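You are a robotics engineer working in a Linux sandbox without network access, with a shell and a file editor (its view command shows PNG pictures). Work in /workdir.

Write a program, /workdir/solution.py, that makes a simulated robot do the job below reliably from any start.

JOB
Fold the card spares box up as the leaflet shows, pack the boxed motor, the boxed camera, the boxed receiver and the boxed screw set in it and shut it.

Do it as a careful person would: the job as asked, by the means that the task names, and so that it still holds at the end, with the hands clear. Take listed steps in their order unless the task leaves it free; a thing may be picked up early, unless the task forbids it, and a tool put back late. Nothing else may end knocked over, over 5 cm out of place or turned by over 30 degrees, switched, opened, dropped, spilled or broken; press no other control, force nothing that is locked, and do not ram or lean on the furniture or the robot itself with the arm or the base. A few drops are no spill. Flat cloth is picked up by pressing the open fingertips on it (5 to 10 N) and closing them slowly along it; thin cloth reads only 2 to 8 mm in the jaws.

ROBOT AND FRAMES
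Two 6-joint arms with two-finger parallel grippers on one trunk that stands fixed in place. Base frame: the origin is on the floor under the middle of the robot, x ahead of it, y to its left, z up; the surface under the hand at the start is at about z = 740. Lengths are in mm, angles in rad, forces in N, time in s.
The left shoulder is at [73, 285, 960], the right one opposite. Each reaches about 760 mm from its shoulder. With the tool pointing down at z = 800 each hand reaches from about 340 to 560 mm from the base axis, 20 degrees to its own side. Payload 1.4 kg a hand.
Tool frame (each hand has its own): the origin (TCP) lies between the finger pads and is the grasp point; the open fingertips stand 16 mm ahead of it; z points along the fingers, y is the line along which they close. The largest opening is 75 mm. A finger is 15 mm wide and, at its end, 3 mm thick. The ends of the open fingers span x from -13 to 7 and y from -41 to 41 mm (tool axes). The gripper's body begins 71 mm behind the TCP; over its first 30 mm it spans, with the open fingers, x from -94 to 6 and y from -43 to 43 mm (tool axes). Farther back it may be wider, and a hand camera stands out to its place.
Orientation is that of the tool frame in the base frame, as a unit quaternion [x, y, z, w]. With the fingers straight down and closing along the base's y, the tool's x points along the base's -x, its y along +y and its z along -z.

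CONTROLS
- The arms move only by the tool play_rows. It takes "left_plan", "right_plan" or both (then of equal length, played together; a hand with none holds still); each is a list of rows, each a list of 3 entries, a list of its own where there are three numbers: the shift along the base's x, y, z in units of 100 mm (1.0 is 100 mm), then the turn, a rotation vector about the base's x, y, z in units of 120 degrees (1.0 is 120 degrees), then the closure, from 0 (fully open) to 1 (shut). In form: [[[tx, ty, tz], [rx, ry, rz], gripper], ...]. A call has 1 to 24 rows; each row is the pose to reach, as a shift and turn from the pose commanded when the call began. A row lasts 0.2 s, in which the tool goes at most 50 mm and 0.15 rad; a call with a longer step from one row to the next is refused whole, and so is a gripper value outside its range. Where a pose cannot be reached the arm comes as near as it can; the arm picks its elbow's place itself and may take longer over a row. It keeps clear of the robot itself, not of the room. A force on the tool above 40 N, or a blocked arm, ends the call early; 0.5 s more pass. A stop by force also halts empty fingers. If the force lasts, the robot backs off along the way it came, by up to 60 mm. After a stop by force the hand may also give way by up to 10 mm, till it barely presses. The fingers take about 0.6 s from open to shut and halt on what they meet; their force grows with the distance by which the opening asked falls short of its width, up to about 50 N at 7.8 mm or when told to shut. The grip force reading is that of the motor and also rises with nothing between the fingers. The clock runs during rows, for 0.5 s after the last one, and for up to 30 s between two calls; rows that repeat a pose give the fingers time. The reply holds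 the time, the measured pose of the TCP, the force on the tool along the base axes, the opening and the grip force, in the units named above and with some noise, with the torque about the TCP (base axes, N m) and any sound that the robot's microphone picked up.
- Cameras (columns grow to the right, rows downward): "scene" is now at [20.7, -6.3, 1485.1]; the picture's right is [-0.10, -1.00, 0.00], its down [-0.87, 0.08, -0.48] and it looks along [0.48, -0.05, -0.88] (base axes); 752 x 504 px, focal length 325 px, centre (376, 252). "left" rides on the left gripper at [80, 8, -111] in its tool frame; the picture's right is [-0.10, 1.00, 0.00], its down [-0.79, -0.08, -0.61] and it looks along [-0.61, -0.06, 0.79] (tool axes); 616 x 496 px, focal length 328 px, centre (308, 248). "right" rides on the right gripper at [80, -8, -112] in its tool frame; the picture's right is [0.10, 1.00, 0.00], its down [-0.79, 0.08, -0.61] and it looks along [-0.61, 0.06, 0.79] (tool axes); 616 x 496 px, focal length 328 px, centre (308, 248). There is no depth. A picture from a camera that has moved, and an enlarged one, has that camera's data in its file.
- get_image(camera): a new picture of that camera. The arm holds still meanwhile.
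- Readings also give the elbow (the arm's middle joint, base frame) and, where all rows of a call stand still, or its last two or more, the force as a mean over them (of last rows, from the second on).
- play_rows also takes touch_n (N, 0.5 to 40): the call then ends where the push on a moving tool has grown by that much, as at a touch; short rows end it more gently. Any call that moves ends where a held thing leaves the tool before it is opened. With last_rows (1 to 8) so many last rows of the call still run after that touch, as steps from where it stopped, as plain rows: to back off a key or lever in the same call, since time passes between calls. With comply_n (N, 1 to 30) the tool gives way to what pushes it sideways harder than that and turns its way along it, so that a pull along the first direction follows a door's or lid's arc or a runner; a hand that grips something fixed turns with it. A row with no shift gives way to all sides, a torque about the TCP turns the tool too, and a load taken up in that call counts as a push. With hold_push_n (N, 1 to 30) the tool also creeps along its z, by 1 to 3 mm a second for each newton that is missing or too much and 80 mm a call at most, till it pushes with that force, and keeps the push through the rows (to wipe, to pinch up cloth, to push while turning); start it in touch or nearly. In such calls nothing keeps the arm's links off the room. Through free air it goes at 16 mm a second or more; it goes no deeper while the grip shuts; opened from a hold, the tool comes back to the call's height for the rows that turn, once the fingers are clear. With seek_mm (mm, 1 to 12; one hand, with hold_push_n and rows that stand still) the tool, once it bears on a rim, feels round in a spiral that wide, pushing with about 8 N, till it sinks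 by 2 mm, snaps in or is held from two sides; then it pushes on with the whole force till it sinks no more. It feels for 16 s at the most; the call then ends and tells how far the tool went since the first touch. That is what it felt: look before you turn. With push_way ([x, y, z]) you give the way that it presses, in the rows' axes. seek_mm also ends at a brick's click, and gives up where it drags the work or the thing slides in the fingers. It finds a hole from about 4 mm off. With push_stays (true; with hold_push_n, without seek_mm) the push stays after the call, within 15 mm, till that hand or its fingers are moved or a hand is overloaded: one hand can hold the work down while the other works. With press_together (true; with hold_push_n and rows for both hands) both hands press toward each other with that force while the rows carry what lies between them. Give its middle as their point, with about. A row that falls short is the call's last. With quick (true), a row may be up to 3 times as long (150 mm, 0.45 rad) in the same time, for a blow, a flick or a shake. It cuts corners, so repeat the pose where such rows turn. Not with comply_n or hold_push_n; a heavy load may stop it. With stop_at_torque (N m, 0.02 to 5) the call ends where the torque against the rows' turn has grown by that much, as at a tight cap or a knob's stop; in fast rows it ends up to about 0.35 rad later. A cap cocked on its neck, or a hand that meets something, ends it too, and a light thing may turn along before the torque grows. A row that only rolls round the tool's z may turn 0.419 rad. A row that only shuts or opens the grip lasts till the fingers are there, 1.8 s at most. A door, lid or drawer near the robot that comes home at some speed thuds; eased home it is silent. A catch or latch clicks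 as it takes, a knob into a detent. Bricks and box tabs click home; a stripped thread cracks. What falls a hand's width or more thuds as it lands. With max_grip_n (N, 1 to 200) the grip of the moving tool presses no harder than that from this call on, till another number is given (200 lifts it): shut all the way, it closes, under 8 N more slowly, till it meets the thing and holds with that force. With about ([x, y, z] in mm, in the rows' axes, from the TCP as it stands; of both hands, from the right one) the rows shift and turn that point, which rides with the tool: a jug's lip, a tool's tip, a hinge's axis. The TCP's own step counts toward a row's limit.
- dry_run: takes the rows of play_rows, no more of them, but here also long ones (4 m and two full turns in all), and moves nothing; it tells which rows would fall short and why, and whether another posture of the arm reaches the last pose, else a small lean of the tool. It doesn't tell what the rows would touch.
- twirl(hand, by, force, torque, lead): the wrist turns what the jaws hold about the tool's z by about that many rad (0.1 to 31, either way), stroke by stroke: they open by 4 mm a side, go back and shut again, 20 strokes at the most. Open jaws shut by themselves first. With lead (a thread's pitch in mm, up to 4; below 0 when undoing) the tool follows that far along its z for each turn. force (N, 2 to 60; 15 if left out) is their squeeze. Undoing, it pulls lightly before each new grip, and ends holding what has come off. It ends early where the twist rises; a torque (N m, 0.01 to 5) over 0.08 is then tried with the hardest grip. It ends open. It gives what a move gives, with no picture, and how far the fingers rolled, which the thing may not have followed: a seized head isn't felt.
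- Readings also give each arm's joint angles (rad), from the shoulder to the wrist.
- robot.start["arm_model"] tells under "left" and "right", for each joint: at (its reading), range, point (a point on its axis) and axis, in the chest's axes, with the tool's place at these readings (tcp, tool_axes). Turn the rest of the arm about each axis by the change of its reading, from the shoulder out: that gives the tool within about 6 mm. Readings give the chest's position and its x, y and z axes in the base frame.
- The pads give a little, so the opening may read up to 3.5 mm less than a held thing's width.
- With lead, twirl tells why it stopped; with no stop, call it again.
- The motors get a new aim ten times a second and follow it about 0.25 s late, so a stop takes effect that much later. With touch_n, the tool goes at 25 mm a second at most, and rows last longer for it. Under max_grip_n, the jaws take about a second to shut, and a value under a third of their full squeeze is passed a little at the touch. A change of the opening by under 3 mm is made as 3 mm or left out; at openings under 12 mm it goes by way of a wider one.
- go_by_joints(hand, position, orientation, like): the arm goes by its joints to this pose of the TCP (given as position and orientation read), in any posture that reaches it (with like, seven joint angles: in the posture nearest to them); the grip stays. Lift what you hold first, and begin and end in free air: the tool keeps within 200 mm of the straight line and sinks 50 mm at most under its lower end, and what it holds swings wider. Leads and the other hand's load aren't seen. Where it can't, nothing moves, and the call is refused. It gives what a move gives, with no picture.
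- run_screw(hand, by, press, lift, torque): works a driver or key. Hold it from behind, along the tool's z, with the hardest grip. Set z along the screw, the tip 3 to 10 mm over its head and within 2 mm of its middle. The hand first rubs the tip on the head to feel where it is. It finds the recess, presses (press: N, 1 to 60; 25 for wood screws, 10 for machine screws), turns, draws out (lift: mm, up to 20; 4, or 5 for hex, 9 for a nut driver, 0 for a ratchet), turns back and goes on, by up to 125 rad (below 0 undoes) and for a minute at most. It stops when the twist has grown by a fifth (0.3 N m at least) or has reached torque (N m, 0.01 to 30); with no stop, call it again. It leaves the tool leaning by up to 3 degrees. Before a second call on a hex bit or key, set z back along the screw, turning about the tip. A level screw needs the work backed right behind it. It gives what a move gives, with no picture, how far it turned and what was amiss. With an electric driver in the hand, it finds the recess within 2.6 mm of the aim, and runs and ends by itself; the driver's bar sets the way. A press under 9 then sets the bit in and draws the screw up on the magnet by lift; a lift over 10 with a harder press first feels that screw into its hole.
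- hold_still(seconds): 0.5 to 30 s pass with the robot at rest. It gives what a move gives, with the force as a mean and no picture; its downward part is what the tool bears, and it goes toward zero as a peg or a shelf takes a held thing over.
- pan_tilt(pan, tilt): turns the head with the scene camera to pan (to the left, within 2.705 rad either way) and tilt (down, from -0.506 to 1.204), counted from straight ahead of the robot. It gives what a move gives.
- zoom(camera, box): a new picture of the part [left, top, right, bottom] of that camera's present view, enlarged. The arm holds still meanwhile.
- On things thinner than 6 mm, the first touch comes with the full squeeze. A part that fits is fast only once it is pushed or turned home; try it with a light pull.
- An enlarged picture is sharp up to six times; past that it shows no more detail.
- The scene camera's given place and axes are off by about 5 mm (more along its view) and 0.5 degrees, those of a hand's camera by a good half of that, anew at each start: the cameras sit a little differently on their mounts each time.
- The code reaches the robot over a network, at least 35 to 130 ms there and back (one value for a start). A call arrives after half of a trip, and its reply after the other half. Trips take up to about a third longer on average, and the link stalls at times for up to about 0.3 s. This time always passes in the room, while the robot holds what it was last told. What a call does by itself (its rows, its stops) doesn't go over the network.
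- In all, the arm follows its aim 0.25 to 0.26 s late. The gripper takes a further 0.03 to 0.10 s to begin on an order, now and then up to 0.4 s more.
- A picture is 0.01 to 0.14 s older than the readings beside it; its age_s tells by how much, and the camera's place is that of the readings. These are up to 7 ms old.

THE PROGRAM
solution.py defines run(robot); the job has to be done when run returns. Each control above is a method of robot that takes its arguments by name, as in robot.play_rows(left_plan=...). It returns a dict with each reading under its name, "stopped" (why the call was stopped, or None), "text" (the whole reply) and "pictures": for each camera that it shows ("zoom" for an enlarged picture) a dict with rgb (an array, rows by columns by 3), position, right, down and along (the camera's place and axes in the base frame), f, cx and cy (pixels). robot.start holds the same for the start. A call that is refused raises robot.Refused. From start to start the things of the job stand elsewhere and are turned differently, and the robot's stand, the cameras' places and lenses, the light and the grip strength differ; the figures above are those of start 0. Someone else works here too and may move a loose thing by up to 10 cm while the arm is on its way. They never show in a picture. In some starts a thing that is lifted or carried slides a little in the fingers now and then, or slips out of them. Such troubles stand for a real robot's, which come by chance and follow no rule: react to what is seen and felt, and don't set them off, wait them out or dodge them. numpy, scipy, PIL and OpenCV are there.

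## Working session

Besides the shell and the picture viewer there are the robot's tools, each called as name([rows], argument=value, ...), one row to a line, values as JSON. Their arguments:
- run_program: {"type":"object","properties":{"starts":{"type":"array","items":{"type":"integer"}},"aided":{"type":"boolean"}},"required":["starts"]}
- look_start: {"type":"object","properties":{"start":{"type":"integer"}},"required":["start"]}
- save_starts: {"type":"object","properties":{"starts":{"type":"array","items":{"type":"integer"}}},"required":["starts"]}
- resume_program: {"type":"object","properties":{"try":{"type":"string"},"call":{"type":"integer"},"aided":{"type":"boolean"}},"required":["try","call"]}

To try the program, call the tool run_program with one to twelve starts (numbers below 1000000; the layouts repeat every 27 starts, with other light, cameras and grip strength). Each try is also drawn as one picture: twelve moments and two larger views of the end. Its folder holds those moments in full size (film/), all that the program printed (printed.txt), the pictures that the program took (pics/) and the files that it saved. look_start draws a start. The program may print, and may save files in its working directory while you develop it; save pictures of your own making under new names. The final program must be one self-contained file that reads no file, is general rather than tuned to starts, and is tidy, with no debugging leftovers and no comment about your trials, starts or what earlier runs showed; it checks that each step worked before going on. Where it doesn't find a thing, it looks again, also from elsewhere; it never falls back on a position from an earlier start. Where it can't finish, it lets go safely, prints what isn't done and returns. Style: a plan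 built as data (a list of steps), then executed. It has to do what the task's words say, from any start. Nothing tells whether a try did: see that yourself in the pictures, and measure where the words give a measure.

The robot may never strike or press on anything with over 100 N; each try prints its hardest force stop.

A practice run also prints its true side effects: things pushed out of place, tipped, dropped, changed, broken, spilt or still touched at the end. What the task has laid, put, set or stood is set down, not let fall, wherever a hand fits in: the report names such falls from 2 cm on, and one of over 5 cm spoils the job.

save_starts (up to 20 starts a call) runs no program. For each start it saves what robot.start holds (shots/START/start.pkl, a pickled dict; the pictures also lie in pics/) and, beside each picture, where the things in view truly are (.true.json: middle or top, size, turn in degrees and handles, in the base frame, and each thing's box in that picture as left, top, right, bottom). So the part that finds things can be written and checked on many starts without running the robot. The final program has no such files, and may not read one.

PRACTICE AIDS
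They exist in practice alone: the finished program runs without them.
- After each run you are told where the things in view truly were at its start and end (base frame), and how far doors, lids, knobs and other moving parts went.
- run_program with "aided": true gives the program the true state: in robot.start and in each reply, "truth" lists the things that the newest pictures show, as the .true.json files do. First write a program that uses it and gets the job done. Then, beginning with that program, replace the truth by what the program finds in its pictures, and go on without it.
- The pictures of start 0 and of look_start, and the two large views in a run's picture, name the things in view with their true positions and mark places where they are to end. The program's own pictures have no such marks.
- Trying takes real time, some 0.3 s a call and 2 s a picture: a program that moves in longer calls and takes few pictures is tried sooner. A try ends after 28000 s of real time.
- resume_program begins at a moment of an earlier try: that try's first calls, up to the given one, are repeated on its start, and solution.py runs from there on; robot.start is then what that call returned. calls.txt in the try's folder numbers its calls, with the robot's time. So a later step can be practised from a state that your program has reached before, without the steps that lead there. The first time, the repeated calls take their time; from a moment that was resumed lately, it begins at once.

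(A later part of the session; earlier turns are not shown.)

run_program(starts=[6,13,15,16,17,19,20,21,22,24], aided=true)

```text
start 6: the program ran to its end; ended at 1164 s after 439 calls; force stops 0; side effects: none; picture: runs/068_start6/film.png
truly, at the start (base frame, mm): card spares box middle [437.0, 150.0, 741.0], turned -70.0 degrees; boxed motor middle [360.0, -80.0, 759.0], turned -102.0 degrees; card spares box inside top [439.0, 151.0, 743.0], turned -70.0 degrees; boxed camera middle [348.0, -169.0, 758.0], turned -94.0 degrees; boxed receiver middle [451.0, -94.0, 754.0], turned -101.0 degrees; boxed screw set middle [439.0, -183.0, 755.0], turned -94.0 degrees; order tray middle [400.0, -132.0, 745.0], turned -98.0 degrees; card spares box inner wall middle [296.0, 98.0, 741.0], turned to 0.0 degrees (shut 90.0, open 0.0); card spares box wall top middle [320.0, 106.0, 741.0], turned to -0.0 degrees (shut 90.0, open 0.0); card spares box right front ear middle [384.0, 3.0, 741.0], turned to -0.0 degrees (shut 90.0, open 0.0); card spares box front wall middle [344.0, 115.0, 741.0], turned to -0.0 degrees (shut 90.0, open 0.0); card spares box left front ear middle [301.0, 226.0, 741.0], turned to -0.0 degrees (shut 90.0, open 0.0); card spares box right side middle [479.0, 38.0, 741.0], turned to 0.0 degrees (shut 90.0, open 0.0); card spares box left side middle [396.0, 262.0, 741.0], turned to 0.0 degrees (shut 90.0, open 0.0); landing pad middle [607.0, -263.0, 764.0], its own corners [[616.0, -269.0, 741.0], [533.0, -175.0, 750.0], [596.0, -212.0, 830.0], [711.0, -377.0, 741.0]], 19% lying open; card spares box back wall middle [530.0, 185.0, 741.0], turned to -0.0 degrees (shut 90.0, open 0.0)
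truly, at the end (base frame, mm): card spares box middle [371.0, 135.0, 741.0], turned -81.0 degrees; boxed motor middle [347.0, 169.0, 758.0], turned -83.0 degrees; card spares box inside top [372.0, 135.0, 743.0], turned -81.0 degrees; boxed receiver middle [401.0, 175.0, 753.0], turned -81.0 degrees; boxed screw set middle [411.0, 101.0, 754.0], turned -81.0 degrees; card spares box left side middle [356.0, 230.0, 764.0], turned to 90.1 degrees (shut 90.0, open 0.0); card spares box left lid wing middle [361.0, 227.0, 767.0], turned to 87.7 degrees (shut 90.0, open 0.0); card spares box left back ear middle [432.0, 216.0, 764.0], turned to 89.4 degrees (shut 90.0, open 0.0); card spares box wall top middle [298.0, 124.0, 786.0], turned to 94.8 degrees (shut 90.0, open 0.0); card spares box lid middle [378.0, 136.0, 784.0], turned to 94.5 degrees (shut 90.0, open 0.0); card spares box lid flap middle [306.0, 125.0, 764.0], turned to 83.4 degrees (shut 90.0, open 0.0); card spares box inner wall middle [301.0, 124.0, 764.0], turned to 85.7 degrees (shut 90.0, open 0.0); card spares box front wall middle [295.0, 123.0, 764.0], turned to 89.5 degrees (shut 90.0, open 0.0); card spares box back wall middle [447.0, 147.0, 764.0], turned to 87.3 degrees (shut 90.0, open 0.0); order tray middle [400.0, -131.0, 745.0], turned -98.0 degrees; card spares box right front ear middle [309.0, 56.0, 764.0], turned to 89.6 degrees (shut 90.0, open 0.0)
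truly, parts that move: card spares box inner wall turns from 90 (shut) to 0 (open) degrees: 0 at the start, 0 to 108.6 on the way, 85.7 at the end; card spares box wall top turns from 90 (shut) to 0 (open) degrees: -0 at the start, -0 to 97.5 on the way, 94.8 at the end; card spares box right front ear turns from 90 (shut) to 0 (open) degrees: -0 at the start, -26.4 to 159.4 on the way, 89.6 at the end; card spares box front wall turns from 90 (shut) to 0 (open) degrees: -0 at the start, -0 to 96.9 on the way, 89.5 at the end; card spares box left front ear turns from 90 (shut) to 0 (open) degrees: -0 at the start, -21.2 to 137.2 on the way, 89.6 at the end; card spares box right side turns from 90 (shut) to 0 (open) degrees: 0 at the start, 0 to 147.1 on the way, 89.8 at the end; card spares box left side turns from 90 (shut) to 0 (open) degrees: 0 at the start, 0 to 145.3 on the way, 90.1 at the end; card spares box back wall turns from 90 (shut) to 0 (open) degrees: -0 at the start, -0.2 to 90.7 on the way, 87.3 at the end

start 13: the program ran to its end; ended at 1141 s after 444 calls; force stops 0; side effects: none; picture: runs/068_start13/film.png
truly, at the start (base frame, mm): card spares box middle [395.0, 168.0, 741.0], turned -79.0 degrees; boxed motor middle [300.0, -57.0, 759.0], turned -91.0 degrees; card spares box inside top [396.0, 168.0, 743.0], turned -79.0 degrees; boxed camera middle [304.0, -147.0, 758.0], turned -84.0 degrees; boxed receiver middle [392.0, -55.0, 754.0], turned -91.0 degrees; boxed screw set middle [396.0, -145.0, 755.0], turned -83.0 degrees; order tray middle [348.0, -101.0, 745.0], turned -87.0 degrees; card spares box front wall middle [297.0, 150.0, 741.0], turned to -0.0 degrees (shut 90.0, open 0.0); card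 spares box wall top middle [272.0, 145.0, 741.0], turned to -0.0 degrees (shut 90.0, open 0.0); card spares box inner wall middle [247.0, 140.0, 741.0], turned to 0.0 degrees (shut 90.0, open 0.0); card spares box right front ear middle [317.0, 32.0, 741.0], turned to -0.0 degrees (shut 90.0, open 0.0); card spares box right side middle [417.0, 51.0, 741.0], turned to 0.0 degrees (shut 90.0, open 0.0); card spares box left front ear middle [272.0, 266.0, 741.0], turned to -0.0 degrees (shut 90.0, open 0.0); card spares box left side middle [372.0, 285.0, 741.0], turned to 0.0 degrees (shut 90.0, open 0.0); card spares box back wall middle [492.0, 187.0, 741.0], turned to -0.0 degrees (shut 90.0, open 0.0); card spares box right back ear middle [513.0, 70.0, 741.0], turned to 0.0 degrees (shut 90.0, open 0.0)
truly, at the end (base frame, mm): card spares box middle [376.0, 164.0, 741.0], turned -75.0 degrees; boxed motor middle [351.0, 194.0, 758.0], turned -76.0 degrees; card spares box inside top [377.0, 165.0, 743.0], turned -75.0 degrees; boxed camera middle [365.0, 126.0, 757.0], turned -77.0 degrees; boxed receiver middle [401.0, 209.0, 753.0], turned -76.0 degrees; boxed screw set middle [418.0, 136.0, 754.0], turned -76.0 degrees; card spares box left lid wing middle [442.0, 277.0, 851.0], turned to 88.2 degrees (shut 90.0, open 0.0); card spares box lid flap middle [471.0, 189.0, 929.0], turned to 58.2 degrees (shut 90.0, open 0.0); card spares box left side middle [351.0, 257.0, 764.0], turned to 90.0 degrees (shut 90.0, open 0.0); card spares box lid middle [482.0, 192.0, 847.0], turned to 38.4 degrees (shut 90.0, open 0.0); card spares box left back ear middle [428.0, 251.0, 764.0], turned to 90.8 degrees (shut 90.0, open 0.0); card spares box wall top middle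 [305.0, 145.0, 787.0], turned to 75.8 degrees (shut 90.0, open 0.0); card spares box inner wall middle [308.0, 146.0, 766.0], turned to 103.0 degrees (shut 90.0, open 0.0); card spares box front wall middle [302.0, 145.0, 764.0], turned to 89.6 degrees (shut 90.0, open 0.0); card spares box back wall middle [464.0, 187.0, 759.0], turned to 48.8 degrees (shut 90.0, open 0.0); card spares box right lid wing middle [489.0, 98.0, 851.0], turned to 87.9 degrees (shut 90.0, open 0.0)
truly, parts that move: card spares box front wall turns from 90 (shut) to 0 (open) degrees: -0 at the start, -0 to 96.4 on the way, 89.6 at the end; card spares box wall top turns from 90 (shut) to 0 (open) degrees: -0 at the start, -0 to 97.5 on the way, 75.8 at the end; card spares box inner wall turns from 90 (shut) to 0 (open) degrees: 0 at the start, 0 to 108.7 on the way, 103 at the end; card spares box right front ear turns from 90 (shut) to 0 (open) degrees: -0 at the start, -25.6 to 154 on the way, 89.6 at the end; card spares box right side turns from 90 (shut) to 0 (open) degrees: 0 at the start, 0 to 146.8 on the way, 89.5 at the end; card spares box left front ear turns from 90 (shut) to 0 (open) degrees: -0 at the start, -23.5 to 138.9 on the way, 89.6 at the end; card spares box left side turns from 90 (shut) to 0 (open) degrees: 0 at the start, 0 to 146.1 on the way, 90 at the end; card spares box back wall turns from 90 (shut) to 0 (open) degrees: -0 at the start, -0.2 to 90.7 on the way, 48.8 at the end
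shut the lid: stopped in row 6 (right hand): the arm was blocked (hand on something outside); the commanded pose is now the measured one

start 15: the program ran to its end; ended at 1175 s after 456 calls; force stops 0; side effects: none; picture: runs/068_start15/film.png
truly, at the start (base frame, mm): card spares box middle [432.0, 197.0, 741.0], turned -103.0 degrees; boxed motor middle [334.0, -89.0, 759.0], turned -89.0 degrees; card spares box inside top [434.0, 197.0, 743.0], turned -103.0 degrees; boxed camera middle [342.0, -178.0, 758.0], turned -81.0 degrees; boxed receiver middle [425.0, -82.0, 754.0], turned -88.0 degrees; boxed screw set middle [434.0, -172.0, 755.0], turned -81.0 degrees; order tray middle [384.0, -130.0, 745.0], turned -85.0 degrees; card spares box right front ear middle [306.0, 104.0, 741.0], turned to -0.0 degrees (shut 90.0, open 0.0); card spares box wall top middle [310.0, 226.0, 741.0], turned to -0.0 degrees (shut 90.0, open 0.0); card spares box front wall middle [335.0, 220.0, 741.0], turned to -0.0 degrees (shut 90.0, open 0.0); card spares box inner wall middle [285.0, 231.0, 741.0], turned to 0.0 degrees (shut 90.0, open 0.0); card spares box right side middle [405.0, 81.0, 741.0], turned to 0.0 degrees (shut 90.0, open 0.0); card spares box left front ear middle [360.0, 336.0, 741.0], turned to -0.0 degrees (shut 90.0, open 0.0); card spares box right back ear middle [501.0, 59.0, 741.0], turned to 0.0 degrees (shut 90.0, open 0.0); card spares box left side middle [459.0, 313.0, 741.0], turned to 0.0 degrees (shut 90.0, open 0.0); card spares box back wall middle [529.0, 175.0, 741.0], turned to -0.0 degrees (shut 90.0, open 0.0)
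truly, at the end (base frame, mm): card spares box middle [370.0, 135.0, 741.0], turned -84.0 degrees; card spares box inside top [372.0, 135.0, 743.0], turned -84.0 degrees; boxed receiver middle [400.0, 175.0, 753.0], turned -84.0 degrees; card spares box left side middle [360.0, 231.0, 764.0], turned to 89.9 degrees (shut 90.0, open 0.0); card spares box left lid wing middle [366.0, 228.0, 766.0], turned to 88.2 degrees (shut 90.0, open 0.0); card spares box left front ear middle [290.0, 196.0, 764.0], turned to 89.6 degrees (shut 90.0, open 0.0); card spares box wall top middle [297.0, 128.0, 786.0], turned to 90.6 degrees (shut 90.0, open 0.0); card spares box left back ear middle [436.0, 213.0, 764.0], turned to 89.4 degrees (shut 90.0, open 0.0); card spares box lid middle [377.0, 136.0, 783.0], turned to 95.3 degrees (shut 90.0, open 0.0); card spares box inner wall middle [300.0, 128.0, 764.0], turned to 89.9 degrees (shut 90.0, open 0.0); card spares box front wall middle [293.0, 128.0, 764.0], turned to 89.4 degrees (shut 90.0, open 0.0); card spares box lid flap middle [304.0, 129.0, 762.0], turned to 82.6 degrees (shut 90.0, open 0.0); order tray middle [363.0, -129.0, 745.0], turned -77.0 degrees; card spares box back wall middle [447.0, 143.0, 764.0], turned to 87.4 degrees (shut 90.0, open 0.0); card spares box right front ear middle [303.0, 60.0, 764.0], turned to 89.6 degrees (shut 90.0, open 0.0); card spares box right lid wing middle [384.0, 43.0, 766.0], turned to 87.9 degrees (shut 90.0, open 0.0)
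truly, parts that move: card spares box right front ear turns from 90 (shut) to 0 (open) degrees: -0 at the start, -26.8 to 160.9 on the way, 89.6 at the end; card spares box wall top turns from 90 (shut) to 0 (open) degrees: -0 at the start, -0 to 97.7 on the way, 90.6 at the end; card spares box front wall turns from 90 (shut) to 0 (open) degrees: -0 at the start, -0 to 96 on the way, 89.4 at the end; card spares box inner wall turns from 90 (shut) to 0 (open) degrees: 0 at the start, 0 to 109.3 on the way, 89.9 at the end; card spares box right side turns from 90 (shut) to 0 (open) degrees: 0 at the start, 0 to 147.3 on the way, 89.7 at the end; card spares box left front ear turns from 90 (shut) to 0 (open) degrees: -0 at the start, -22.8 to 140.4 on the way, 89.6 at the end; card spares box right back ear turns from 90 (shut) to 0 (open) degrees: 0 at the start, -27.3 to 164.3 on the way, 89.4 at the end; card spares box left side turns from 90 (shut) to 0 (open) degrees: 0 at the start, 0 to 145.9 on the way, 89.9 at the end

start 16: the program ran to its end; ended at 1107 s after 431 calls; force stops 0; side effects: none; picture: runs/068_start16/film.png
truly, at the start (base frame, mm): card spares box middle [453.0, 171.0, 741.0], turned -73.0 degrees; boxed motor middle [362.0, -68.0, 759.0], turned -96.0 degrees; card spares box inside top [454.0, 171.0, 743.0], turned -73.0 degrees; boxed camera middle [359.0, -158.0, 758.0], turned -89.0 degrees; boxed receiver middle [454.0, -74.0, 754.0], turned -96.0 degrees; boxed screw set middle [451.0, -164.0, 755.0], turned -89.0 degrees; card spares box inner wall middle [308.0, 127.0, 741.0], turned to 0.0 degrees (shut 90.0, open 0.0); card spares box wall top middle [333.0, 134.0, 741.0], turned to -0.0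 degrees (shut 90.0, open 0.0); card spares box front wall middle [358.0, 142.0, 741.0], turned to -0.0 degrees (shut 90.0, open 0.0); card spares box right front ear middle [390.0, 27.0, 741.0], turned to -0.0 degrees (shut 90.0, open 0.0); card spares box left front ear middle [321.0, 255.0, 741.0], turned to -0.0 degrees (shut 90.0, open 0.0); card spares box right side middle [487.0, 57.0, 741.0], turned to 0.0 degrees (shut 90.0, open 0.0); card spares box left side middle [418.0, 285.0, 741.0], turned to 0.0 degrees (shut 90.0, open 0.0); order tray middle [407.0, -116.0, 745.0], turned -92.0 degrees; card spares box back wall middle [548.0, 200.0, 741.0], turned to -0.0 degrees (shut 90.0, open 0.0); card spares box right back ear middle [581.0, 86.0, 741.0], turned to 0.0 degrees (shut 90.0, open 0.0)
truly, at the end (base frame, mm): card spares box middle [386.0, 148.0, 741.0], turned -82.0 degrees; boxed motor middle [360.0, 183.0, 758.0], turned -81.0 degrees; card spares box inside top [387.0, 148.0, 743.0], turned -82.0 degrees; boxed camera middle [370.0, 110.0, 757.0], turned -82.0 degrees; boxed receiver middle [415.0, 189.0, 753.0], turned -83.0 degrees; boxed screw set middle [423.0, 116.0, 754.0], turned -83.0 degrees; card spares box left lid wing middle [464.0, 252.0, 850.0], turned to 88.1 degrees (shut 90.0, open 0.0); card spares box left side middle [373.0, 244.0, 764.0], turned to 89.7 degrees (shut 90.0, open 0.0); card spares box lid flap middle [480.0, 161.0, 929.0], turned to 57.9 degrees (shut 90.0, open 0.0); card spares box left front ear middle [304.0, 206.0, 764.0], turned to 89.6 degrees (shut 90.0, open 0.0); card spares box wall top middle [313.0, 138.0, 787.0], turned to 76.1 degrees (shut 90.0, open 0.0); card spares box left back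 ear middle [449.0, 229.0, 764.0], turned to 88.8 degrees (shut 90.0, open 0.0); card spares box lid middle [493.0, 163.0, 847.0], turned to 39.2 degrees (shut 90.0, open 0.0); card spares box inner wall middle [316.0, 139.0, 766.0], turned to 102.8 degrees (shut 90.0, open 0.0); card spares box front wall middle [310.0, 138.0, 764.0], turned to 89.6 degrees (shut 90.0, open 0.0); card spares box back wall middle [476.0, 160.0, 759.0], turned to 48.9 degrees (shut 90.0, open 0.0)
truly, parts that move: card spares box inner wall turns from 90 (shut) to 0 (open) degrees: 0 at the start, 0 to 113.7 on the way, 102.8 at the end; card spares box wall top turns from 90 (shut) to 0 (open) degrees: -0 at the start, -0 to 96.4 on the way, 76.1 at the end; card spares box front wall turns from 90 (shut) to 0 (open) degrees: -0 at the start, -0 to 98 on the way, 89.6 at the end; card spares box right front ear turns from 90 (shut) to 0 (open) degrees: -0 at the start, -26.1 to 158 on the way, 89.6 at the end; card spares box left front ear turns from 90 (shut) to 0 (open) degrees: -0 at the start, -21.8 to 142.7 on the way, 89.6 at the end; card spares box right side turns from 90 (shut) to 0 (open) degrees: 0 at the start, 0 to 147 on the way, 89.1 at the end; card spares box left side turns from 90 (shut) to 0 (open) degrees: 0 at the start, 0 to 145.5 on the way, 89.7 at the end; card spares box back wall turns from 90 (shut) to 0 (open) degrees: -0 at the start, -0.2 to 90.7 on the way, 48.9 at the end
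shut the lid: stopped in row 6 (right hand): the arm was blocked (hand on something outside); the commanded pose is now the measured one

start 17: the program ran to its end; ended at 1209 s after 452 calls; force stops 0; side effects: none; picture: runs/068_start17/film.png
truly, at the start (base frame, mm): card spares box middle [386.0, 141.0, 741.0], turned -112.0 degrees; boxed motor middle [281.0, -133.0, 759.0], turned -88.0 degrees; card spares box inside top [387.0, 140.0, 743.0], turned -112.0 degrees; boxed camera middle [290.0, -222.0, 758.0], turned -81.0 degrees; boxed receiver middle [373.0, -126.0, 754.0], turned -88.0 degrees; boxed screw set middle [382.0, -215.0, 755.0], turned -81.0 degrees; order tray middle [331.0, -174.0, 745.0], turned -84.0 degrees; card spares box right front ear middle [246.0, 70.0, 741.0], turned to -0.0 degrees (shut 90.0, open 0.0); card spares box right side middle [340.0, 31.0, 741.0], turned to 0.0 degrees (shut 90.0, open 0.0); card spares box front wall middle [294.0, 179.0, 741.0], turned to -0.0 degrees (shut 90.0, open 0.0); card spares box wall top middle [270.0, 189.0, 741.0], turned to -0.0 degrees (shut 90.0, open 0.0); card spares box inner wall middle [247.0, 198.0, 741.0], turned to 0.0 degrees (shut 90.0, open 0.0); card spares box right back ear middle [432.0, -7.0, 741.0], turned to 0.0 degrees (shut 90.0, open 0.0); landing pad middle [557.0, -313.0, 764.0], its own corners [[566.0, -319.0, 741.0], [483.0, -225.0, 750.0], [546.0, -262.0, 830.0], [661.0, -427.0, 741.0]], 19% lying open; card spares box back wall middle [478.0, 103.0, 741.0], turned to -0.0 degrees (shut 90.0, open 0.0); card spares box left front ear middle [337.0, 290.0, 741.0], turned to -0.0 degrees (shut 90.0, open 0.0)
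truly, at the end (base frame, mm): card spares box middle [365.0, 90.0, 741.0], turned -88.0 degrees; card spares box inside top [367.0, 90.0, 743.0], turned -88.0 degrees; boxed receiver middle [399.0, 128.0, 753.0], turned -88.0 degrees; boxed screw set middle [400.0, 54.0, 754.0], turned -88.0 degrees; card spares box left side middle [362.0, 186.0, 764.0], turned to 89.9 degrees (shut 90.0, open 0.0); card spares box left lid wing middle [367.0, 182.0, 766.0], turned to 87.9 degrees (shut 90.0, open 0.0); card spares box left front ear middle [289.0, 155.0, 764.0], turned to 89.6 degrees (shut 90.0, open 0.0); order tray middle [331.0, -174.0, 745.0], turned -84.0 degrees; card spares box left back ear middle [436.0, 163.0, 764.0], turned to 89.4 degrees (shut 90.0, open 0.0); card spares box wall top middle [291.0, 88.0, 786.0], turned to 93.8 degrees (shut 90.0, open 0.0); card spares box lid middle [372.0, 90.0, 783.0], turned to 95.2 degrees (shut 90.0, open 0.0); card spares box front wall middle [288.0, 87.0, 764.0], turned to 89.4 degrees (shut 90.0, open 0.0); card spares box inner wall middle [295.0, 88.0, 764.0], turned to 86.7 degrees (shut 90.0, open 0.0); card spares box lid flap middle [299.0, 88.0, 762.0], turned to 82.6 degrees (shut 90.0, open 0.0); landing pad middle [557.0, -313.0, 764.0], its own corners [[566.0, -319.0, 741.0], [483.0, -225.0, 750.0], [546.0, -262.0, 830.0], [661.0, -427.0, 741.0]], 19% lying open; card spares box back wall middle [442.0, 92.0, 764.0], turned to 87.3 degrees (shut 90.0, open 0.0)
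truly, parts that move: card spares box right front ear turns from 90 (shut) to 0 (open) degrees: -0 at the start, -26.5 to 155.7 on the way, 89.6 at the end; card spares box right side turns from 90 (shut) to 0 (open) degrees: 0 at the start, 0 to 147.1 on the way, 89.7 at the end; card spares box front wall turns from 90 (shut) to 0 (open) degrees: -0 at the start, -0 to 96.4 on the way, 89.4 at the end; card spares box wall top turns from 90 (shut) to 0 (open) degrees: -0 at the start, -0 to 97.7 on the way, 93.8 at the end; card spares box inner wall turns from 90 (shut) to 0 (open) degrees: 0 at the start, 0 to 109.4 on the way, 86.7 at the end; card spares box right back ear turns from 90 (shut) to 0 (open) degrees: 0 at the start, -27 to 171.2 on the way, 89.4 at the end; card spares box back wall turns from 90 (shut) to 0 (open) degrees: -0 at the start, -0.1 to 90.9 on the way, 87.3 at the end; card spares box left front ear turns from 90 (shut) to 0 (open) degrees: -0 at the start, -20.9 to 137.5 on the way, 89.6 at the end

start 19: the program ran to its end; ended at 1191 s after 459 calls; force stops 0; side effects: none; picture: runs/068_start19/film.png
truly, at the start (base frame, mm): card spares box middle [456.0, 191.0, 741.0], turned -72.0 degrees; boxed motor middle [353.0, -53.0, 759.0], turned -101.0 degrees; card spares box inside top [458.0, 192.0, 743.0], turned -72.0 degrees; boxed camera middle [342.0, -142.0, 758.0], turned -93.0 degrees; boxed receiver middle [445.0, -66.0, 754.0], turned -101.0 degrees; boxed screw set middle [433.0, -155.0, 755.0], turned -93.0 degrees; card spares box inner wall middle [314.0, 144.0, 741.0], turned to 0.0 degrees (shut 90.0, open 0.0); card spares box wall top middle [338.0, 152.0, 741.0], turned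 to -0.0 degrees (shut 90.0, open 0.0); card spares box front wall middle [362.0, 160.0, 741.0], turned to -0.0 degrees (shut 90.0, open 0.0); card spares box right front ear middle [398.0, 46.0, 741.0], turned to -0.0 degrees (shut 90.0, open 0.0); card spares box left front ear middle [322.0, 272.0, 741.0], turned to -0.0 degrees (shut 90.0, open 0.0); card spares box right side middle [494.0, 78.0, 741.0], turned to 0.0 degrees (shut 90.0, open 0.0); order tray middle [393.0, -104.0, 745.0], turned -97.0 degrees; card spares box left side middle [419.0, 304.0, 741.0], turned to 0.0 degrees (shut 90.0, open 0.0); card spares box back wall middle [551.0, 223.0, 741.0], turned to -0.0 degrees (shut 90.0, open 0.0); card spares box right back ear middle [588.0, 110.0, 741.0], turned to 0.0 degrees (shut 90.0, open 0.0)
truly, at the end (base frame, mm): card spares box middle [395.0, 169.0, 741.0], turned -75.0 degrees; boxed motor middle [366.0, 199.0, 758.0], turned -75.0 degrees; card spares box inside top [397.0, 169.0, 743.0], turned -75.0 degrees; boxed camera middle [385.0, 127.0, 757.0], turned -75.0 degrees; boxed receiver middle [419.0, 215.0, 753.0], turned -75.0 degrees; boxed screw set middle [439.0, 142.0, 754.0], turned -75.0 degrees; card spares box left lid wing middle [460.0, 281.0, 850.0], turned to 88.3 degrees (shut 90.0, open 0.0); card spares box lid flap middle [487.0, 193.0, 929.0], turned to 57.2 degrees (shut 90.0, open 0.0); card spares box left side middle [371.0, 262.0, 764.0], turned to 89.9 degrees (shut 90.0, open 0.0); card spares box left front ear middle [307.0, 216.0, 764.0], turned to 89.6 degrees (shut 90.0, open 0.0); card spares box wall top middle [324.0, 150.0, 787.0], turned to 78.2 degrees (shut 90.0, open 0.0); card spares box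 lid middle [500.0, 196.0, 847.0], turned to 39.5 degrees (shut 90.0, open 0.0); card spares box left back ear middle [448.0, 256.0, 764.0], turned to 89.7 degrees (shut 90.0, open 0.0); card spares box inner wall middle [328.0, 151.0, 766.0], turned to 100.7 degrees (shut 90.0, open 0.0); card spares box front wall middle [321.0, 149.0, 764.0], turned to 89.5 degrees (shut 90.0, open 0.0); card spares box back wall middle [484.0, 192.0, 759.0], turned to 49.0 degrees (shut 90.0, open 0.0)
truly, parts that move: card spares box inner wall turns from 90 (shut) to 0 (open) degrees: 0 at the start, 0 to 109.5 on the way, 100.7 at the end; card spares box wall top turns from 90 (shut) to 0 (open) degrees: -0 at the start, -0 to 97.7 on the way, 78.2 at the end; card spares box front wall turns from 90 (shut) to 0 (open) degrees: -0 at the start, -0 to 98.4 on the way, 89.5 at the end; card spares box right front ear turns from 90 (shut) to 0 (open) degrees: -0 at the start, -27.7 to 156.1 on the way, 89.6 at the end; card spares box left front ear turns from 90 (shut) to 0 (open) degrees: -0 at the start, -21.4 to 141.7 on the way, 89.6 at the end; card spares box right side turns from 90 (shut) to 0 (open) degrees: 0 at the start, 0 to 147.5 on the way, 89.4 at the end; card spares box left side turns from 90 (shut) to 0 (open) degrees: 0 at the start, 0 to 145.4 on the way, 89.9 at the end; card spares box back wall turns from 90 (shut) to 0 (open) degrees: -0 at the start, -0.1 to 90.7 on the way, 49 at the end
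firm the right back ear: stopped in row 16 (right hand): the arm was blocked; the commanded pose is now the measured one
shut the lid: stopped in row 6 (right hand): the arm was blocked (hand on something outside); the commanded pose is now the measured one

start 20: the program ran to its end; ended at 1094 s after 434 calls; force stops 1, the hardest at 40 N; side effects: none; picture: runs/068_start20/film.png
truly, at the start (base frame, mm): card spares box middle [363.0, 84.0, 741.0], turned -64.0 degrees; boxed motor middle [214.0, -157.0, 759.0], turned -88.0 degrees; card spares box inside top [365.0, 85.0, 743.0], turned -64.0 degrees; boxed camera middle [224.0, -247.0, 758.0], turned -80.0 degrees; boxed receiver middle [306.0, -149.0, 754.0], turned -87.0 degrees; boxed screw set middle [316.0, -238.0, 755.0], turned -80.0 degrees; card spares box wall top middle [250.0, 30.0, 741.0], turned to -0.0 degrees (shut 90.0, open 0.0); card spares box front wall middle [274.0, 41.0, 741.0], turned to -0.0 degrees (shut 90.0, open 0.0); card spares box inner wall middle [227.0, 19.0, 741.0], turned to 0.0 degrees (shut 90.0, open 0.0); card spares box right front ear middle [323.0, -67.0, 741.0], turned to -0.0 degrees (shut 90.0, open 0.0); card spares box left front ear middle [220.0, 147.0, 741.0], turned to -0.0 degrees (shut 90.0, open 0.0); card spares box right side middle [415.0, -23.0, 741.0], turned to 0.0 degrees (shut 90.0, open 0.0); order tray middle [265.0, -198.0, 745.0], turned -84.0 degrees; card spares box left side middle [311.0, 192.0, 741.0], turned to 0.0 degrees (shut 90.0, open 0.0); card spares box back wall middle [453.0, 127.0, 741.0], turned to -0.0 degrees (shut 90.0, open 0.0); card spares box right back ear middle [504.0, 20.0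, 741.0], turned to 0.0 degrees (shut 90.0, open 0.0)
truly, at the end (base frame, mm): card spares box middle [353.0, 60.0, 741.0], turned -105.0 degrees; boxed motor middle [216.0, -159.0, 759.0], turned -89.0 degrees; card spares box inside top [355.0, 60.0, 743.0], turned -105.0 degrees; boxed camera middle [224.0, -249.0, 758.0], turned -81.0 degrees; boxed receiver middle [397.0, 86.0, 753.0], turned -105.0 degrees; boxed screw set middle [377.0, 16.0, 754.0], turned -104.0 degrees; order tray middle [266.0, -201.0, 745.0], turned -85.0 degrees; card spares box left front ear middle [300.0, 145.0, 764.0], turned to 89.6 degrees (shut 90.0, open 0.0); landing pad middle [507.0, -363.0, 764.0], its own corners [[516.0, -369.0, 741.0], [433.0, -275.0, 750.0], [496.0, -312.0, 830.0], [611.0, -477.0, 741.0]], 19% lying open; card spares box left side middle [378.0, 154.0, 764.0], turned to 89.4 degrees (shut 90.0, open 0.0); card spares box wall top middle [282.0, 79.0, 787.0], turned to 79.1 degrees (shut 90.0, open 0.0); card spares box front wall middle [279.0, 80.0, 764.0], turned to 89.5 degrees (shut 90.0, open 0.0); card spares box inner wall middle [286.0, 78.0, 766.0], turned to 99.9 degrees (shut 90.0, open 0.0); card spares box left back ear middle [442.0, 110.0, 764.0], turned to 90.2 degrees (shut 90.0, open 0.0); card spares box right lid wing middle [479.0, -69.0, 833.0], turned to 88.1 degrees (shut 90.0, open 0.0); card spares box left lid wing middle [527.0, 110.0, 833.0], turned to 88.1 degrees (shut 90.0, open 0.0)
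truly, parts that move: card spares box wall top turns from 90 (shut) to 0 (open) degrees: -0 at the start, -0 to 97.7 on the way, 79.1 at the end; card spares box front wall turns from 90 (shut) to 0 (open) degrees: -0 at the start, -0.2 to 96.2 on the way, 89.5 at the end; card spares box inner wall turns from 90 (shut) to 0 (open) degrees: 0 at the start, 0 to 108.6 on the way, 99.9 at the end; card spares box right front ear turns from 90 (shut) to 0 (open) degrees: -0 at the start, -26.9 to 153 on the way, 89.6 at the end; card spares box left front ear turns from 90 (shut) to 0 (open) degrees: -0 at the start, -19.1 to 140.3 on the way, 89.6 at the end; card spares box right side turns from 90 (shut) to 0 (open) degrees: 0 at the start, -0.1 to 147.2 on the way, 89.9 at the end; card spares box left side turns from 90 (shut) to 0 (open) degrees: 0 at the start, -0.1 to 144.5 on the way, 89.4 at the end; card spares box back wall turns from 90 (shut) to 0 (open) degrees: -0 at the start, -0.3 to 90.6 on the way, 41.4 at the end
raise the front wall: stopped in row 6 (left hand): the force on the tool passed its limit at 40 N (the readings are from after the stop); the commanded pose is now the measured one
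pack the boxed motor: the right hand did not get hold of the boxed motor
pack the boxed motor: the right hand did not get hold of the boxed motor
pack the boxed motor: the right hand did not get hold of the boxed motor

start 21: the program ran to its end; ended at 1173 s after 448 calls; force stops 0; side effects: none; picture: runs/068_start21/film.png
truly, at the start (base frame, mm): card spares box middle [414.0, 203.0, 741.0], turned -99.0 degrees; boxed motor middle [284.0, -38.0, 759.0], turned -101.0 degrees; card spares box inside top [416.0, 202.0, 743.0], turned -99.0 degrees; boxed camera middle [273.0, -127.0, 758.0], turned -93.0 degrees; boxed receiver middle [375.0, -51.0, 754.0], turned -101.0 degrees; boxed screw set middle [364.0, -140.0, 755.0], turned -93.0 degrees; order tray middle [324.0, -89.0, 745.0], turned -97.0 degrees; card spares box front wall middle [316.0, 219.0, 741.0], turned to -0.0 degrees (shut 90.0, open 0.0); card spares box wall top middle [290.0, 223.0, 741.0], turned to -0.0 degrees (shut 90.0, open 0.0); card spares box inner wall middle [265.0, 227.0, 741.0], turned to 0.0 degrees (shut 90.0, open 0.0); card spares box right front ear middle [294.0, 102.0, 741.0], turned to -0.0 degrees (shut 90.0, open 0.0); card spares box left front ear middle [332.0, 336.0, 741.0], turned to -0.0 degrees (shut 90.0, open 0.0); card spares box right side middle [395.0, 85.0, 741.0], turned to 0.0 degrees (shut 90.0, open 0.0); card spares box left side middle [433.0, 320.0, 741.0], turned to 0.0 degrees (shut 90.0, open 0.0); card spares box back wall middle [512.0, 187.0, 741.0], turned to -0.0 degrees (shut 90.0, open 0.0); card spares box right back ear middle [492.0, 70.0, 741.0], turned to 0.0 degrees (shut 90.0, open 0.0)
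truly, at the end (base frame, mm): card spares box middle [363.0, 183.0, 741.0], turned -74.0 degrees; boxed motor middle [334.0, 213.0, 758.0], turned -74.0 degrees; card spares box inside top [365.0, 183.0, 743.0], turned -74.0 degrees; boxed camera middle [353.0, 142.0, 757.0], turned -74.0 degrees; boxed receiver middle [387.0, 229.0, 753.0], turned -74.0 degrees; boxed screw set middle [406.0, 156.0, 754.0], turned -75.0 degrees; card spares box left lid wing middle [401.0, 289.0, 843.0], turned to 87.8 degrees (shut 90.0, open 0.0); card spares box lid flap middle [412.0, 196.0, 929.0], turned to 12.9 degrees (shut 90.0, open 0.0); card spares box left side middle [337.0, 276.0, 764.0], turned to 89.5 degrees (shut 90.0, open 0.0); card spares box lid middle [442.0, 205.0, 845.0], turned to 55.7 degrees (shut 90.0, open 0.0); card spares box left front ear middle [274.0, 228.0, 764.0], turned to 89.6 degrees (shut 90.0, open 0.0); card spares box left back ear middle [415.0, 271.0, 764.0], turned to 89.3 degrees (shut 90.0, open 0.0); card spares box wall top middle [292.0, 163.0, 787.0], turned to 75.8 degrees (shut 90.0, open 0.0); card spares box inner wall middle [296.0, 164.0, 766.0], turned to 103.0 degrees (shut 90.0, open 0.0); card spares box front wall middle [289.0, 162.0, 764.0], turned to 89.6 degrees (shut 90.0, open 0.0); card spares box back wall middle [450.0, 207.0, 759.0], turned to 52.2 degrees (shut 90.0, open 0.0)
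truly, parts that move: card spares box front wall turns from 90 (shut) to 0 (open) degrees: -0 at the start, -0 to 95.8 on the way, 89.6 at the end; card spares box wall top turns from 90 (shut) to 0 (open) degrees: -0 at the start, -0 to 98 on the way, 75.8 at the end; card spares box inner wall turns from 90 (shut) to 0 (open) degrees: 0 at the start, 0 to 109 on the way, 103 at the end; card spares box right front ear turns from 90 (shut) to 0 (open) degrees: -0 at the start, -18.8 to 156.8 on the way, 89.6 at the end; card spares box left front ear turns from 90 (shut) to 0 (open) degrees: -0 at the start, -23.2 to 143.5 on the way, 89.6 at the end; card spares box right side turns from 90 (shut) to 0 (open) degrees: 0 at the start, 0 to 144.4 on the way, 88.7 at the end; card spares box left side turns from 90 (shut) to 0 (open) degrees: 0 at the start, 0 to 146 on the way, 89.5 at the end; card spares box back wall turns from 90 (shut) to 0 (open) degrees: -0 at the start, -0 to 90.7 on the way, 52.2 at the end

start 22: the program ran to its end; ended at 1133 s after 447 calls; force stops 0; side effects: none; picture: runs/068_start22/film.png
truly, at the start (base frame, mm): card spares box middle [454.0, 147.0, 741.0], turned -114.0 degrees; boxed motor middle [320.0, -99.0, 759.0], turned -77.0 degrees; card spares box inside top [456.0, 147.0, 743.0], turned -114.0 degrees; boxed camera middle [346.0, -185.0, 758.0], turned -69.0 degrees; boxed receiver middle [409.0, -74.0, 754.0], turned -77.0 degrees; boxed screw set middle [435.0, -160.0, 755.0], turned -69.0 degrees; order tray middle [378.0, -129.0, 745.0], turned -73.0 degrees; card spares box right front ear middle [313.0, 79.0, 741.0], turned to -0.0 degrees (shut 90.0, open 0.0); card spares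 box wall top middle [339.0, 197.0, 741.0], turned to -0.0 degrees (shut 90.0, open 0.0); card spares box inner wall middle [316.0, 207.0, 741.0], turned to 0.0 degrees (shut 90.0, open 0.0); card spares box front wall middle [363.0, 187.0, 741.0], turned to -0.0 degrees (shut 90.0, open 0.0); card spares box right side middle [406.0, 38.0, 741.0], turned to 0.0 degrees (shut 90.0, open 0.0); card spares box right back ear middle [497.0, -1.0, 741.0], turned to 0.0 degrees (shut 90.0, open 0.0); card spares box left front ear middle [408.0, 297.0, 741.0], turned to -0.0 degrees (shut 90.0, open 0.0); landing pad middle [607.0, -263.0, 764.0], its own corners [[616.0, -269.0, 741.0], [533.0, -175.0, 750.0], [596.0, -212.0, 830.0], [711.0, -377.0, 741.0]], 19% lying open; card spares box right lid wing middle [590.0, -31.0, 741.0], turned to 0.0 degrees (shut 90.0, open 0.0)
truly, at the end (base frame, mm): card spares box middle [378.0, 159.0, 741.0], turned -80.0 degrees; boxed motor middle [351.0, 192.0, 758.0], turned -80.0 degrees; card spares box inside top [379.0, 159.0, 743.0], turned -80.0 degrees; boxed camera middle [362.0, 118.0, 757.0], turned -80.0 degrees; boxed receiver middle [405.0, 204.0, 753.0], turned -80.0 degrees; boxed screw set middle [418.0, 128.0, 754.0], turned -80.0 degrees; card spares box left lid wing middle [453.0, 266.0, 851.0], turned to 88.0 degrees (shut 90.0, open 0.0); card spares box lid flap middle [475.0, 176.0, 929.0], turned to 57.7 degrees (shut 90.0, open 0.0); card spares box left side middle [361.0, 254.0, 764.0], turned to 90.0 degrees (shut 90.0, open 0.0); card spares box left front ear middle [293.0, 213.0, 764.0], turned to 89.6 degrees (shut 90.0, open 0.0); card spares box wall top middle [305.0, 146.0, 787.0], turned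 to 76.3 degrees (shut 90.0, open 0.0); card spares box left back ear middle [437.0, 241.0, 764.0], turned to 90.4 degrees (shut 90.0, open 0.0); card spares box lid middle [486.0, 178.0, 847.0], turned to 38.3 degrees (shut 90.0, open 0.0); card spares box inner wall middle [309.0, 147.0, 766.0], turned to 102.6 degrees (shut 90.0, open 0.0); card spares box front wall middle [302.0, 145.0, 764.0], turned to 89.5 degrees (shut 90.0, open 0.0); card spares box back wall middle [468.0, 175.0, 759.0], turned to 48.7 degrees (shut 90.0, open 0.0)
truly, parts that move: card spares box right front ear turns from 90 (shut) to 0 (open) degrees: -0 at the start, -25.8 to 157.1 on the way, 89.6 at the end; card spares box wall top turns from 90 (shut) to 0 (open) degrees: -0 at the start, -0 to 96.6 on the way, 76.3 at the end; card spares box inner wall turns from 90 (shut) to 0 (open) degrees: 0 at the start, 0 to 111.7 on the way, 102.6 at the end; card spares box front wall turns from 90 (shut) to 0 (open) degrees: -0 at the start, -0 to 95 on the way, 89.5 at the end; card spares box right side turns from 90 (shut) to 0 (open) degrees: 0 at the start, -0.1 to 147 on the way, 89.6 at the end; card spares box right back ear turns from 90 (shut) to 0 (open) degrees: 0 at the start, -26.3 to 165.2 on the way, 90 at the end; card spares box left front ear turns from 90 (shut) to 0 (open) degrees: -0 at the start, -24.3 to 141 on the way, 89.6 at the end; card spares box right lid wing turns from 90 (shut) to 0 (open) degrees: 0 at the start, 0 to 149.9 on the way, 87.6 at the end
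shut the lid: stopped in row 6 (right hand): the arm was blocked (hand on something outside); the commanded pose is now the measured one

start 24: the program ran to its end; ended at 1165 s after 445 calls; force stops 0; side effects: none; picture: runs/068_start24/film.png
truly, at the start (base frame, mm): card spares box middle [415.0, 155.0, 741.0], turned -78.0 degrees; boxed motor middle [300.0, -114.0, 759.0], turned -91.0 degrees; card spares box inside top [417.0, 155.0, 743.0], turned -78.0 degrees; boxed camera middle [304.0, -204.0, 758.0], turned -84.0 degrees; boxed receiver middle [392.0, -111.0, 754.0], turned -91.0 degrees; boxed screw set middle [396.0, -201.0, 755.0], turned -83.0 degrees; order tray middle [348.0, -158.0, 745.0], turned -87.0 degrees; card spares box inner wall middle [268.0, 124.0, 741.0], turned to 0.0 degrees (shut 90.0, open 0.0); card spares box wall top middle [293.0, 129.0, 741.0], turned to -0.0 degrees (shut 90.0, open 0.0); card spares box front wall middle [318.0, 134.0, 741.0], turned to -0.0 degrees (shut 90.0, open 0.0); card spares box right front ear middle [340.0, 17.0, 741.0], turned to -0.0 degrees (shut 90.0, open 0.0); card spares box left front ear middle [291.0, 250.0, 741.0], turned to -0.0 degrees (shut 90.0, open 0.0); card spares box right side middle [440.0, 38.0, 741.0], turned to 0.0 degrees (shut 90.0, open 0.0); landing pad middle [557.0, -313.0, 764.0], its own corners [[566.0, -319.0, 741.0], [483.0, -225.0, 750.0], [546.0, -262.0, 830.0], [661.0, -427.0, 741.0]], 19% lying open; card spares box left side middle [391.0, 271.0, 741.0], turned to 0.0 degrees (shut 90.0, open 0.0); card spares box right back ear middle [536.0, 59.0, 741.0], turned to 0.0 degrees (shut 90.0, open 0.0)
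truly, at the end (base frame, mm): card spares box middle [377.0, 102.0, 741.0], turned -88.0 degrees; card spares box inside top [378.0, 102.0, 743.0], turned -88.0 degrees; boxed receiver middle [411.0, 141.0, 753.0], turned -88.0 degrees; card spares box left side middle [374.0, 199.0, 764.0], turned to 89.9 degrees (shut 90.0, open 0.0); card spares box left lid wing middle [379.0, 195.0, 766.0], turned to 87.7 degrees (shut 90.0, open 0.0); card spares box left front ear middle [301.0, 168.0, 764.0], turned to 89.6 degrees (shut 90.0, open 0.0); order tray middle [348.0, -157.0, 745.0], turned -87.0 degrees; card spares box left back ear middle [447.0, 175.0, 764.0], turned to 93.1 degrees (shut 90.0, open 0.0); card spares box wall top middle [303.0, 100.0, 787.0], turned to 89.0 degrees (shut 90.0, open 0.0); card spares box lid middle [383.0, 102.0, 783.0], turned to 94.7 degrees (shut 90.0, open 0.0); card spares box inner wall middle [307.0, 100.0, 765.0], turned to 91.5 degrees (shut 90.0, open 0.0); card spares box front wall middle [300.0, 100.0, 764.0], turned to 89.4 degrees (shut 90.0, open 0.0); card spares box lid flap middle [311.0, 100.0, 762.0], turned to 83.3 degrees (shut 90.0, open 0.0); landing pad middle [557.0, -313.0, 764.0], its own corners [[566.0, -319.0, 741.0], [483.0, -225.0, 750.0], [546.0, -262.0, 830.0], [661.0, -427.0, 741.0]], 19% lying open; card spares box back wall middle [454.0, 104.0, 764.0], turned to 87.9 degrees (shut 90.0, open 0.0); card spares box right front ear middle [305.0, 32.0, 764.0], turned to 89.6 degrees (shut 90.0, open 0.0)
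truly, parts that move: card spares box inner wall turns from 90 (shut) to 0 (open) degrees: 0 at the start, 0 to 109.3 on the way, 91.5 at the end; card spares box wall top turns from 90 (shut) to 0 (open) degrees: -0 at the start, -0 to 97.8 on the way, 89 at the end; card spares box front wall turns from 90 (shut) to 0 (open) degrees: -0 at the start, -0 to 96.8 on the way, 89.4 at the end; card spares box right front ear turns from 90 (shut) to 0 (open) degrees: -0 at the start, -25.4 to 156.9 on the way, 89.6 at the end; card spares box left front ear turns from 90 (shut) to 0 (open) degrees: -0 at the start, -22.5 to 138.3 on the way, 89.6 at the end; card spares box right side turns from 90 (shut) to 0 (open) degrees: 0 at the start, 0 to 146.8 on the way, 89.5 at the end; card spares box left side turns from 90 (shut) to 0 (open) degrees: 0 at the start, 0 to 145.8 on the way, 89.9 at the end; card spares box right back ear turns from 90 (shut) to 0 (open) degrees: 0 at the start, -25.9 to 170.8 on the way, 89.5 at the end
```

```bash
cd /workdir; mkdir -p keep/068; cp -r runs/068_* keep/068/; cp -r src keep/src_068
for s in 13 21; do echo == $s; ALL=1 dev/oo 068_start$s 'MARK shut the lid 0' 190; done
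```

```text
== 13
M shut the lid 0
411 HELD 372,163,9 m0.86 err 0,-0,0.4 p-0/0 F=90 top=76 in=104 B=42 lid=-1 tk=56 L=90 lfe=90 lbe=93 lw=88 R=90 rfe=90 rbe=91 rw=87
417 120 | 373,163,742 -79 0 llw=88 lid=27 lf=56 rlw=88 | L [ 24 49 155] l0,40 o0.0 F[4 1 0] R [-75 -59 39] l1,-56 o8.5 F[-2 0 7]
420 HELD 368,162,11 m0.70 err 0,-0,0.0 p1/0 B=89 
M leant
 . 423 above L [ 29 47 153] l2,40 o0.0 F[4 1 1] R [ 13 -30 201] l2,-44 o23.6 F[0 1 0]
 . 424 astride L [ 28 47 153] l2,40 o0.0 F[ 3 1 -1] R [ -3 -31 172] l3,-44 o23.6 F[4 1 4]
 . 426 alone L [ 29 60 192] l2,41 o0.0 F[ 0 0 -2] R [-55 -33 107] l-6,-43 o23.7 F[2 1 2]
 . 430 backed L [28 -2 68] l22,32 o74.5 F[ 1 1 11] R [-49 -33 108] l-8,-43 o23.6 F[ 3 2 -1]
 . 431 held L [28 -2 68] l22,32 o74.5 F[ 1 1 12] R [-49 -30 127] l-8,-44 o23.6 F[ 0 1 -2]
M low
 . 432 before L [28 -1 68] l22,32 o74.5 F[ 1 0 11] R [-104 9 65] l5,-39 o0.0 F[-3 -3 1]
 . 433 sweep L [27 -2 67] l23,32 o74.7 F[ 1 0 11] R [-97 8 63] l6,-38 o0.0 F[-3 -1 1]
 . 434 sweep L [26 -2 68] l23,32 o74.7 F[ 3 0 13] R [-88 7 62] l4,-38 o0.0 F[ 1 3 -2]
 . 435 sweep L [26 -3 68] l23,33 o74.7 F[ 4 2 12] R [-79 7 57] l-1,-38 o0.0 F[ 0 4 -2]
 . 436 sweep L [26 -3 68] l23,33 o74.7 F[ 4 2 13] R [-73 6 57] l-6,-37 o0.0 F[-1 5 -4]
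 # 437 stopped in row 6 (right hand): the arm was blocked (hand on something outside); the commanded pose is now the measured one
FAILED shut the lid stopped in row 6 (right hand): the arm was blocked (hand on something outside); the commanded pose is now the measured one
443 LOOK 374,164,14 m0.97 err 0,-0,0.7 B=49 lid=38 
LEFT ['shut the lid']
M end
== 21
M shut the lid 0
412 HELD 372,183,12 m0.68 err -0,-0,0.3 p0/0 F=90 top=76 in=105 B=42 lid=1 tk=57 L=90 lfe=90 lbe=94 lw=87 R=89 rfe=90 rbe=91 rw=86
420 120 | 366,184,742 -76 0 llw=88 lid=28 lf=56 rlw=88 | L [ 25 52 149] l-0,39 o0.0 F[ 4 2 -1] R [-76 -60 39] l1,-57 o8.4 F[-3 -2 6]
423 HELD 369,182,14 m0.75 err -1,0,0.2 p0/0 B=90 
M leant
 . 426 above L [ 28 50 148] l2,39 o0.0 F[3 1 1] R [ 11 -29 211] l1,-45 o21.4 F[4 2 2]
 . 427 astride L [ 28 50 148] l2,39 o0.0 F[ 3 1 -1] R [ -9 -31 166] l3,-43 o21.6 F[5 1 3]
 . 429 alone L [ 29 60 191] l1,41 o0.0 F[ 1 -1 -1] R [-55 -32 102] l-6,-43 o21.6 F[3 2 0]
 . 433 backed L [30 -2 69] l23,32 o74.5 F[ 1 1 12] R [-49 -32 104] l-8,-43 o21.4 F[ 3 2 -1]
 . 434 held L [30 -2 69] l23,32 o74.5 F[ 1 0 12] R [-50 -30 123] l-8,-43 o21.4 F[ 1 0 -2]
M low
 . 435 before L [30 -2 68] l23,32 o74.5 F[ 1 1 12] R [-104 11 66] l5,-38 o0.0 F[-4 -3 1]
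 . 436 sweep L [30 -2 68] l23,32 o74.5 F[ 1 0 12] R [-90 10 65] l5,-38 o0.0 F[-4 -3 1]
 . 437 sweep L [28 -2 68] l23,32 o74.8 F[ 2 -1 11] R [-74 11 64] l1,-39 o0.0 F[ 1 3 -1]
 . 438 sweep L [28 -2 68] l23,32 o74.8 F[ 4 1 11] R [-73 11 62] l-2,-39 o0.0 F[2 3 0]
 . 439 sweep L [28 -3 67] l23,32 o74.8 F[ 4 1 12] R [-67 14 66] l-7,-40 o0.0 F[0 2 1]
 . 440 sweep L [28 -3 68] l23,32 o74.8 F[ 4 2 14] R [-12 13 87] l-29,-43 o0.0 F[4 4 0]
 . 441 in L [24 -1 56] l7,30 o74.8 F[ 2 2 18] R [-32 11 78] l-30,-43 o0.0 F[ 2 3 -1]
 . 442 off L [30 0 56] l6,30 o74.5 F[-5 -1 12] R [-94 -10 78] l-19,-39 o0.0 F[ 2 3 -1]
 . 443 home L [28 0 53] l1,31 o75.0 F[ 2 1 18] R [-95 -10 78] l-19,-39 o0.0 F[ 2 3 -2]
447 LOOK 368,182,15 m0.56 err 0,-1,0.3 B=52 lid=56(49!) tk=13(40!) lbe=89 
LEFT ['shut the lid']
M end
```

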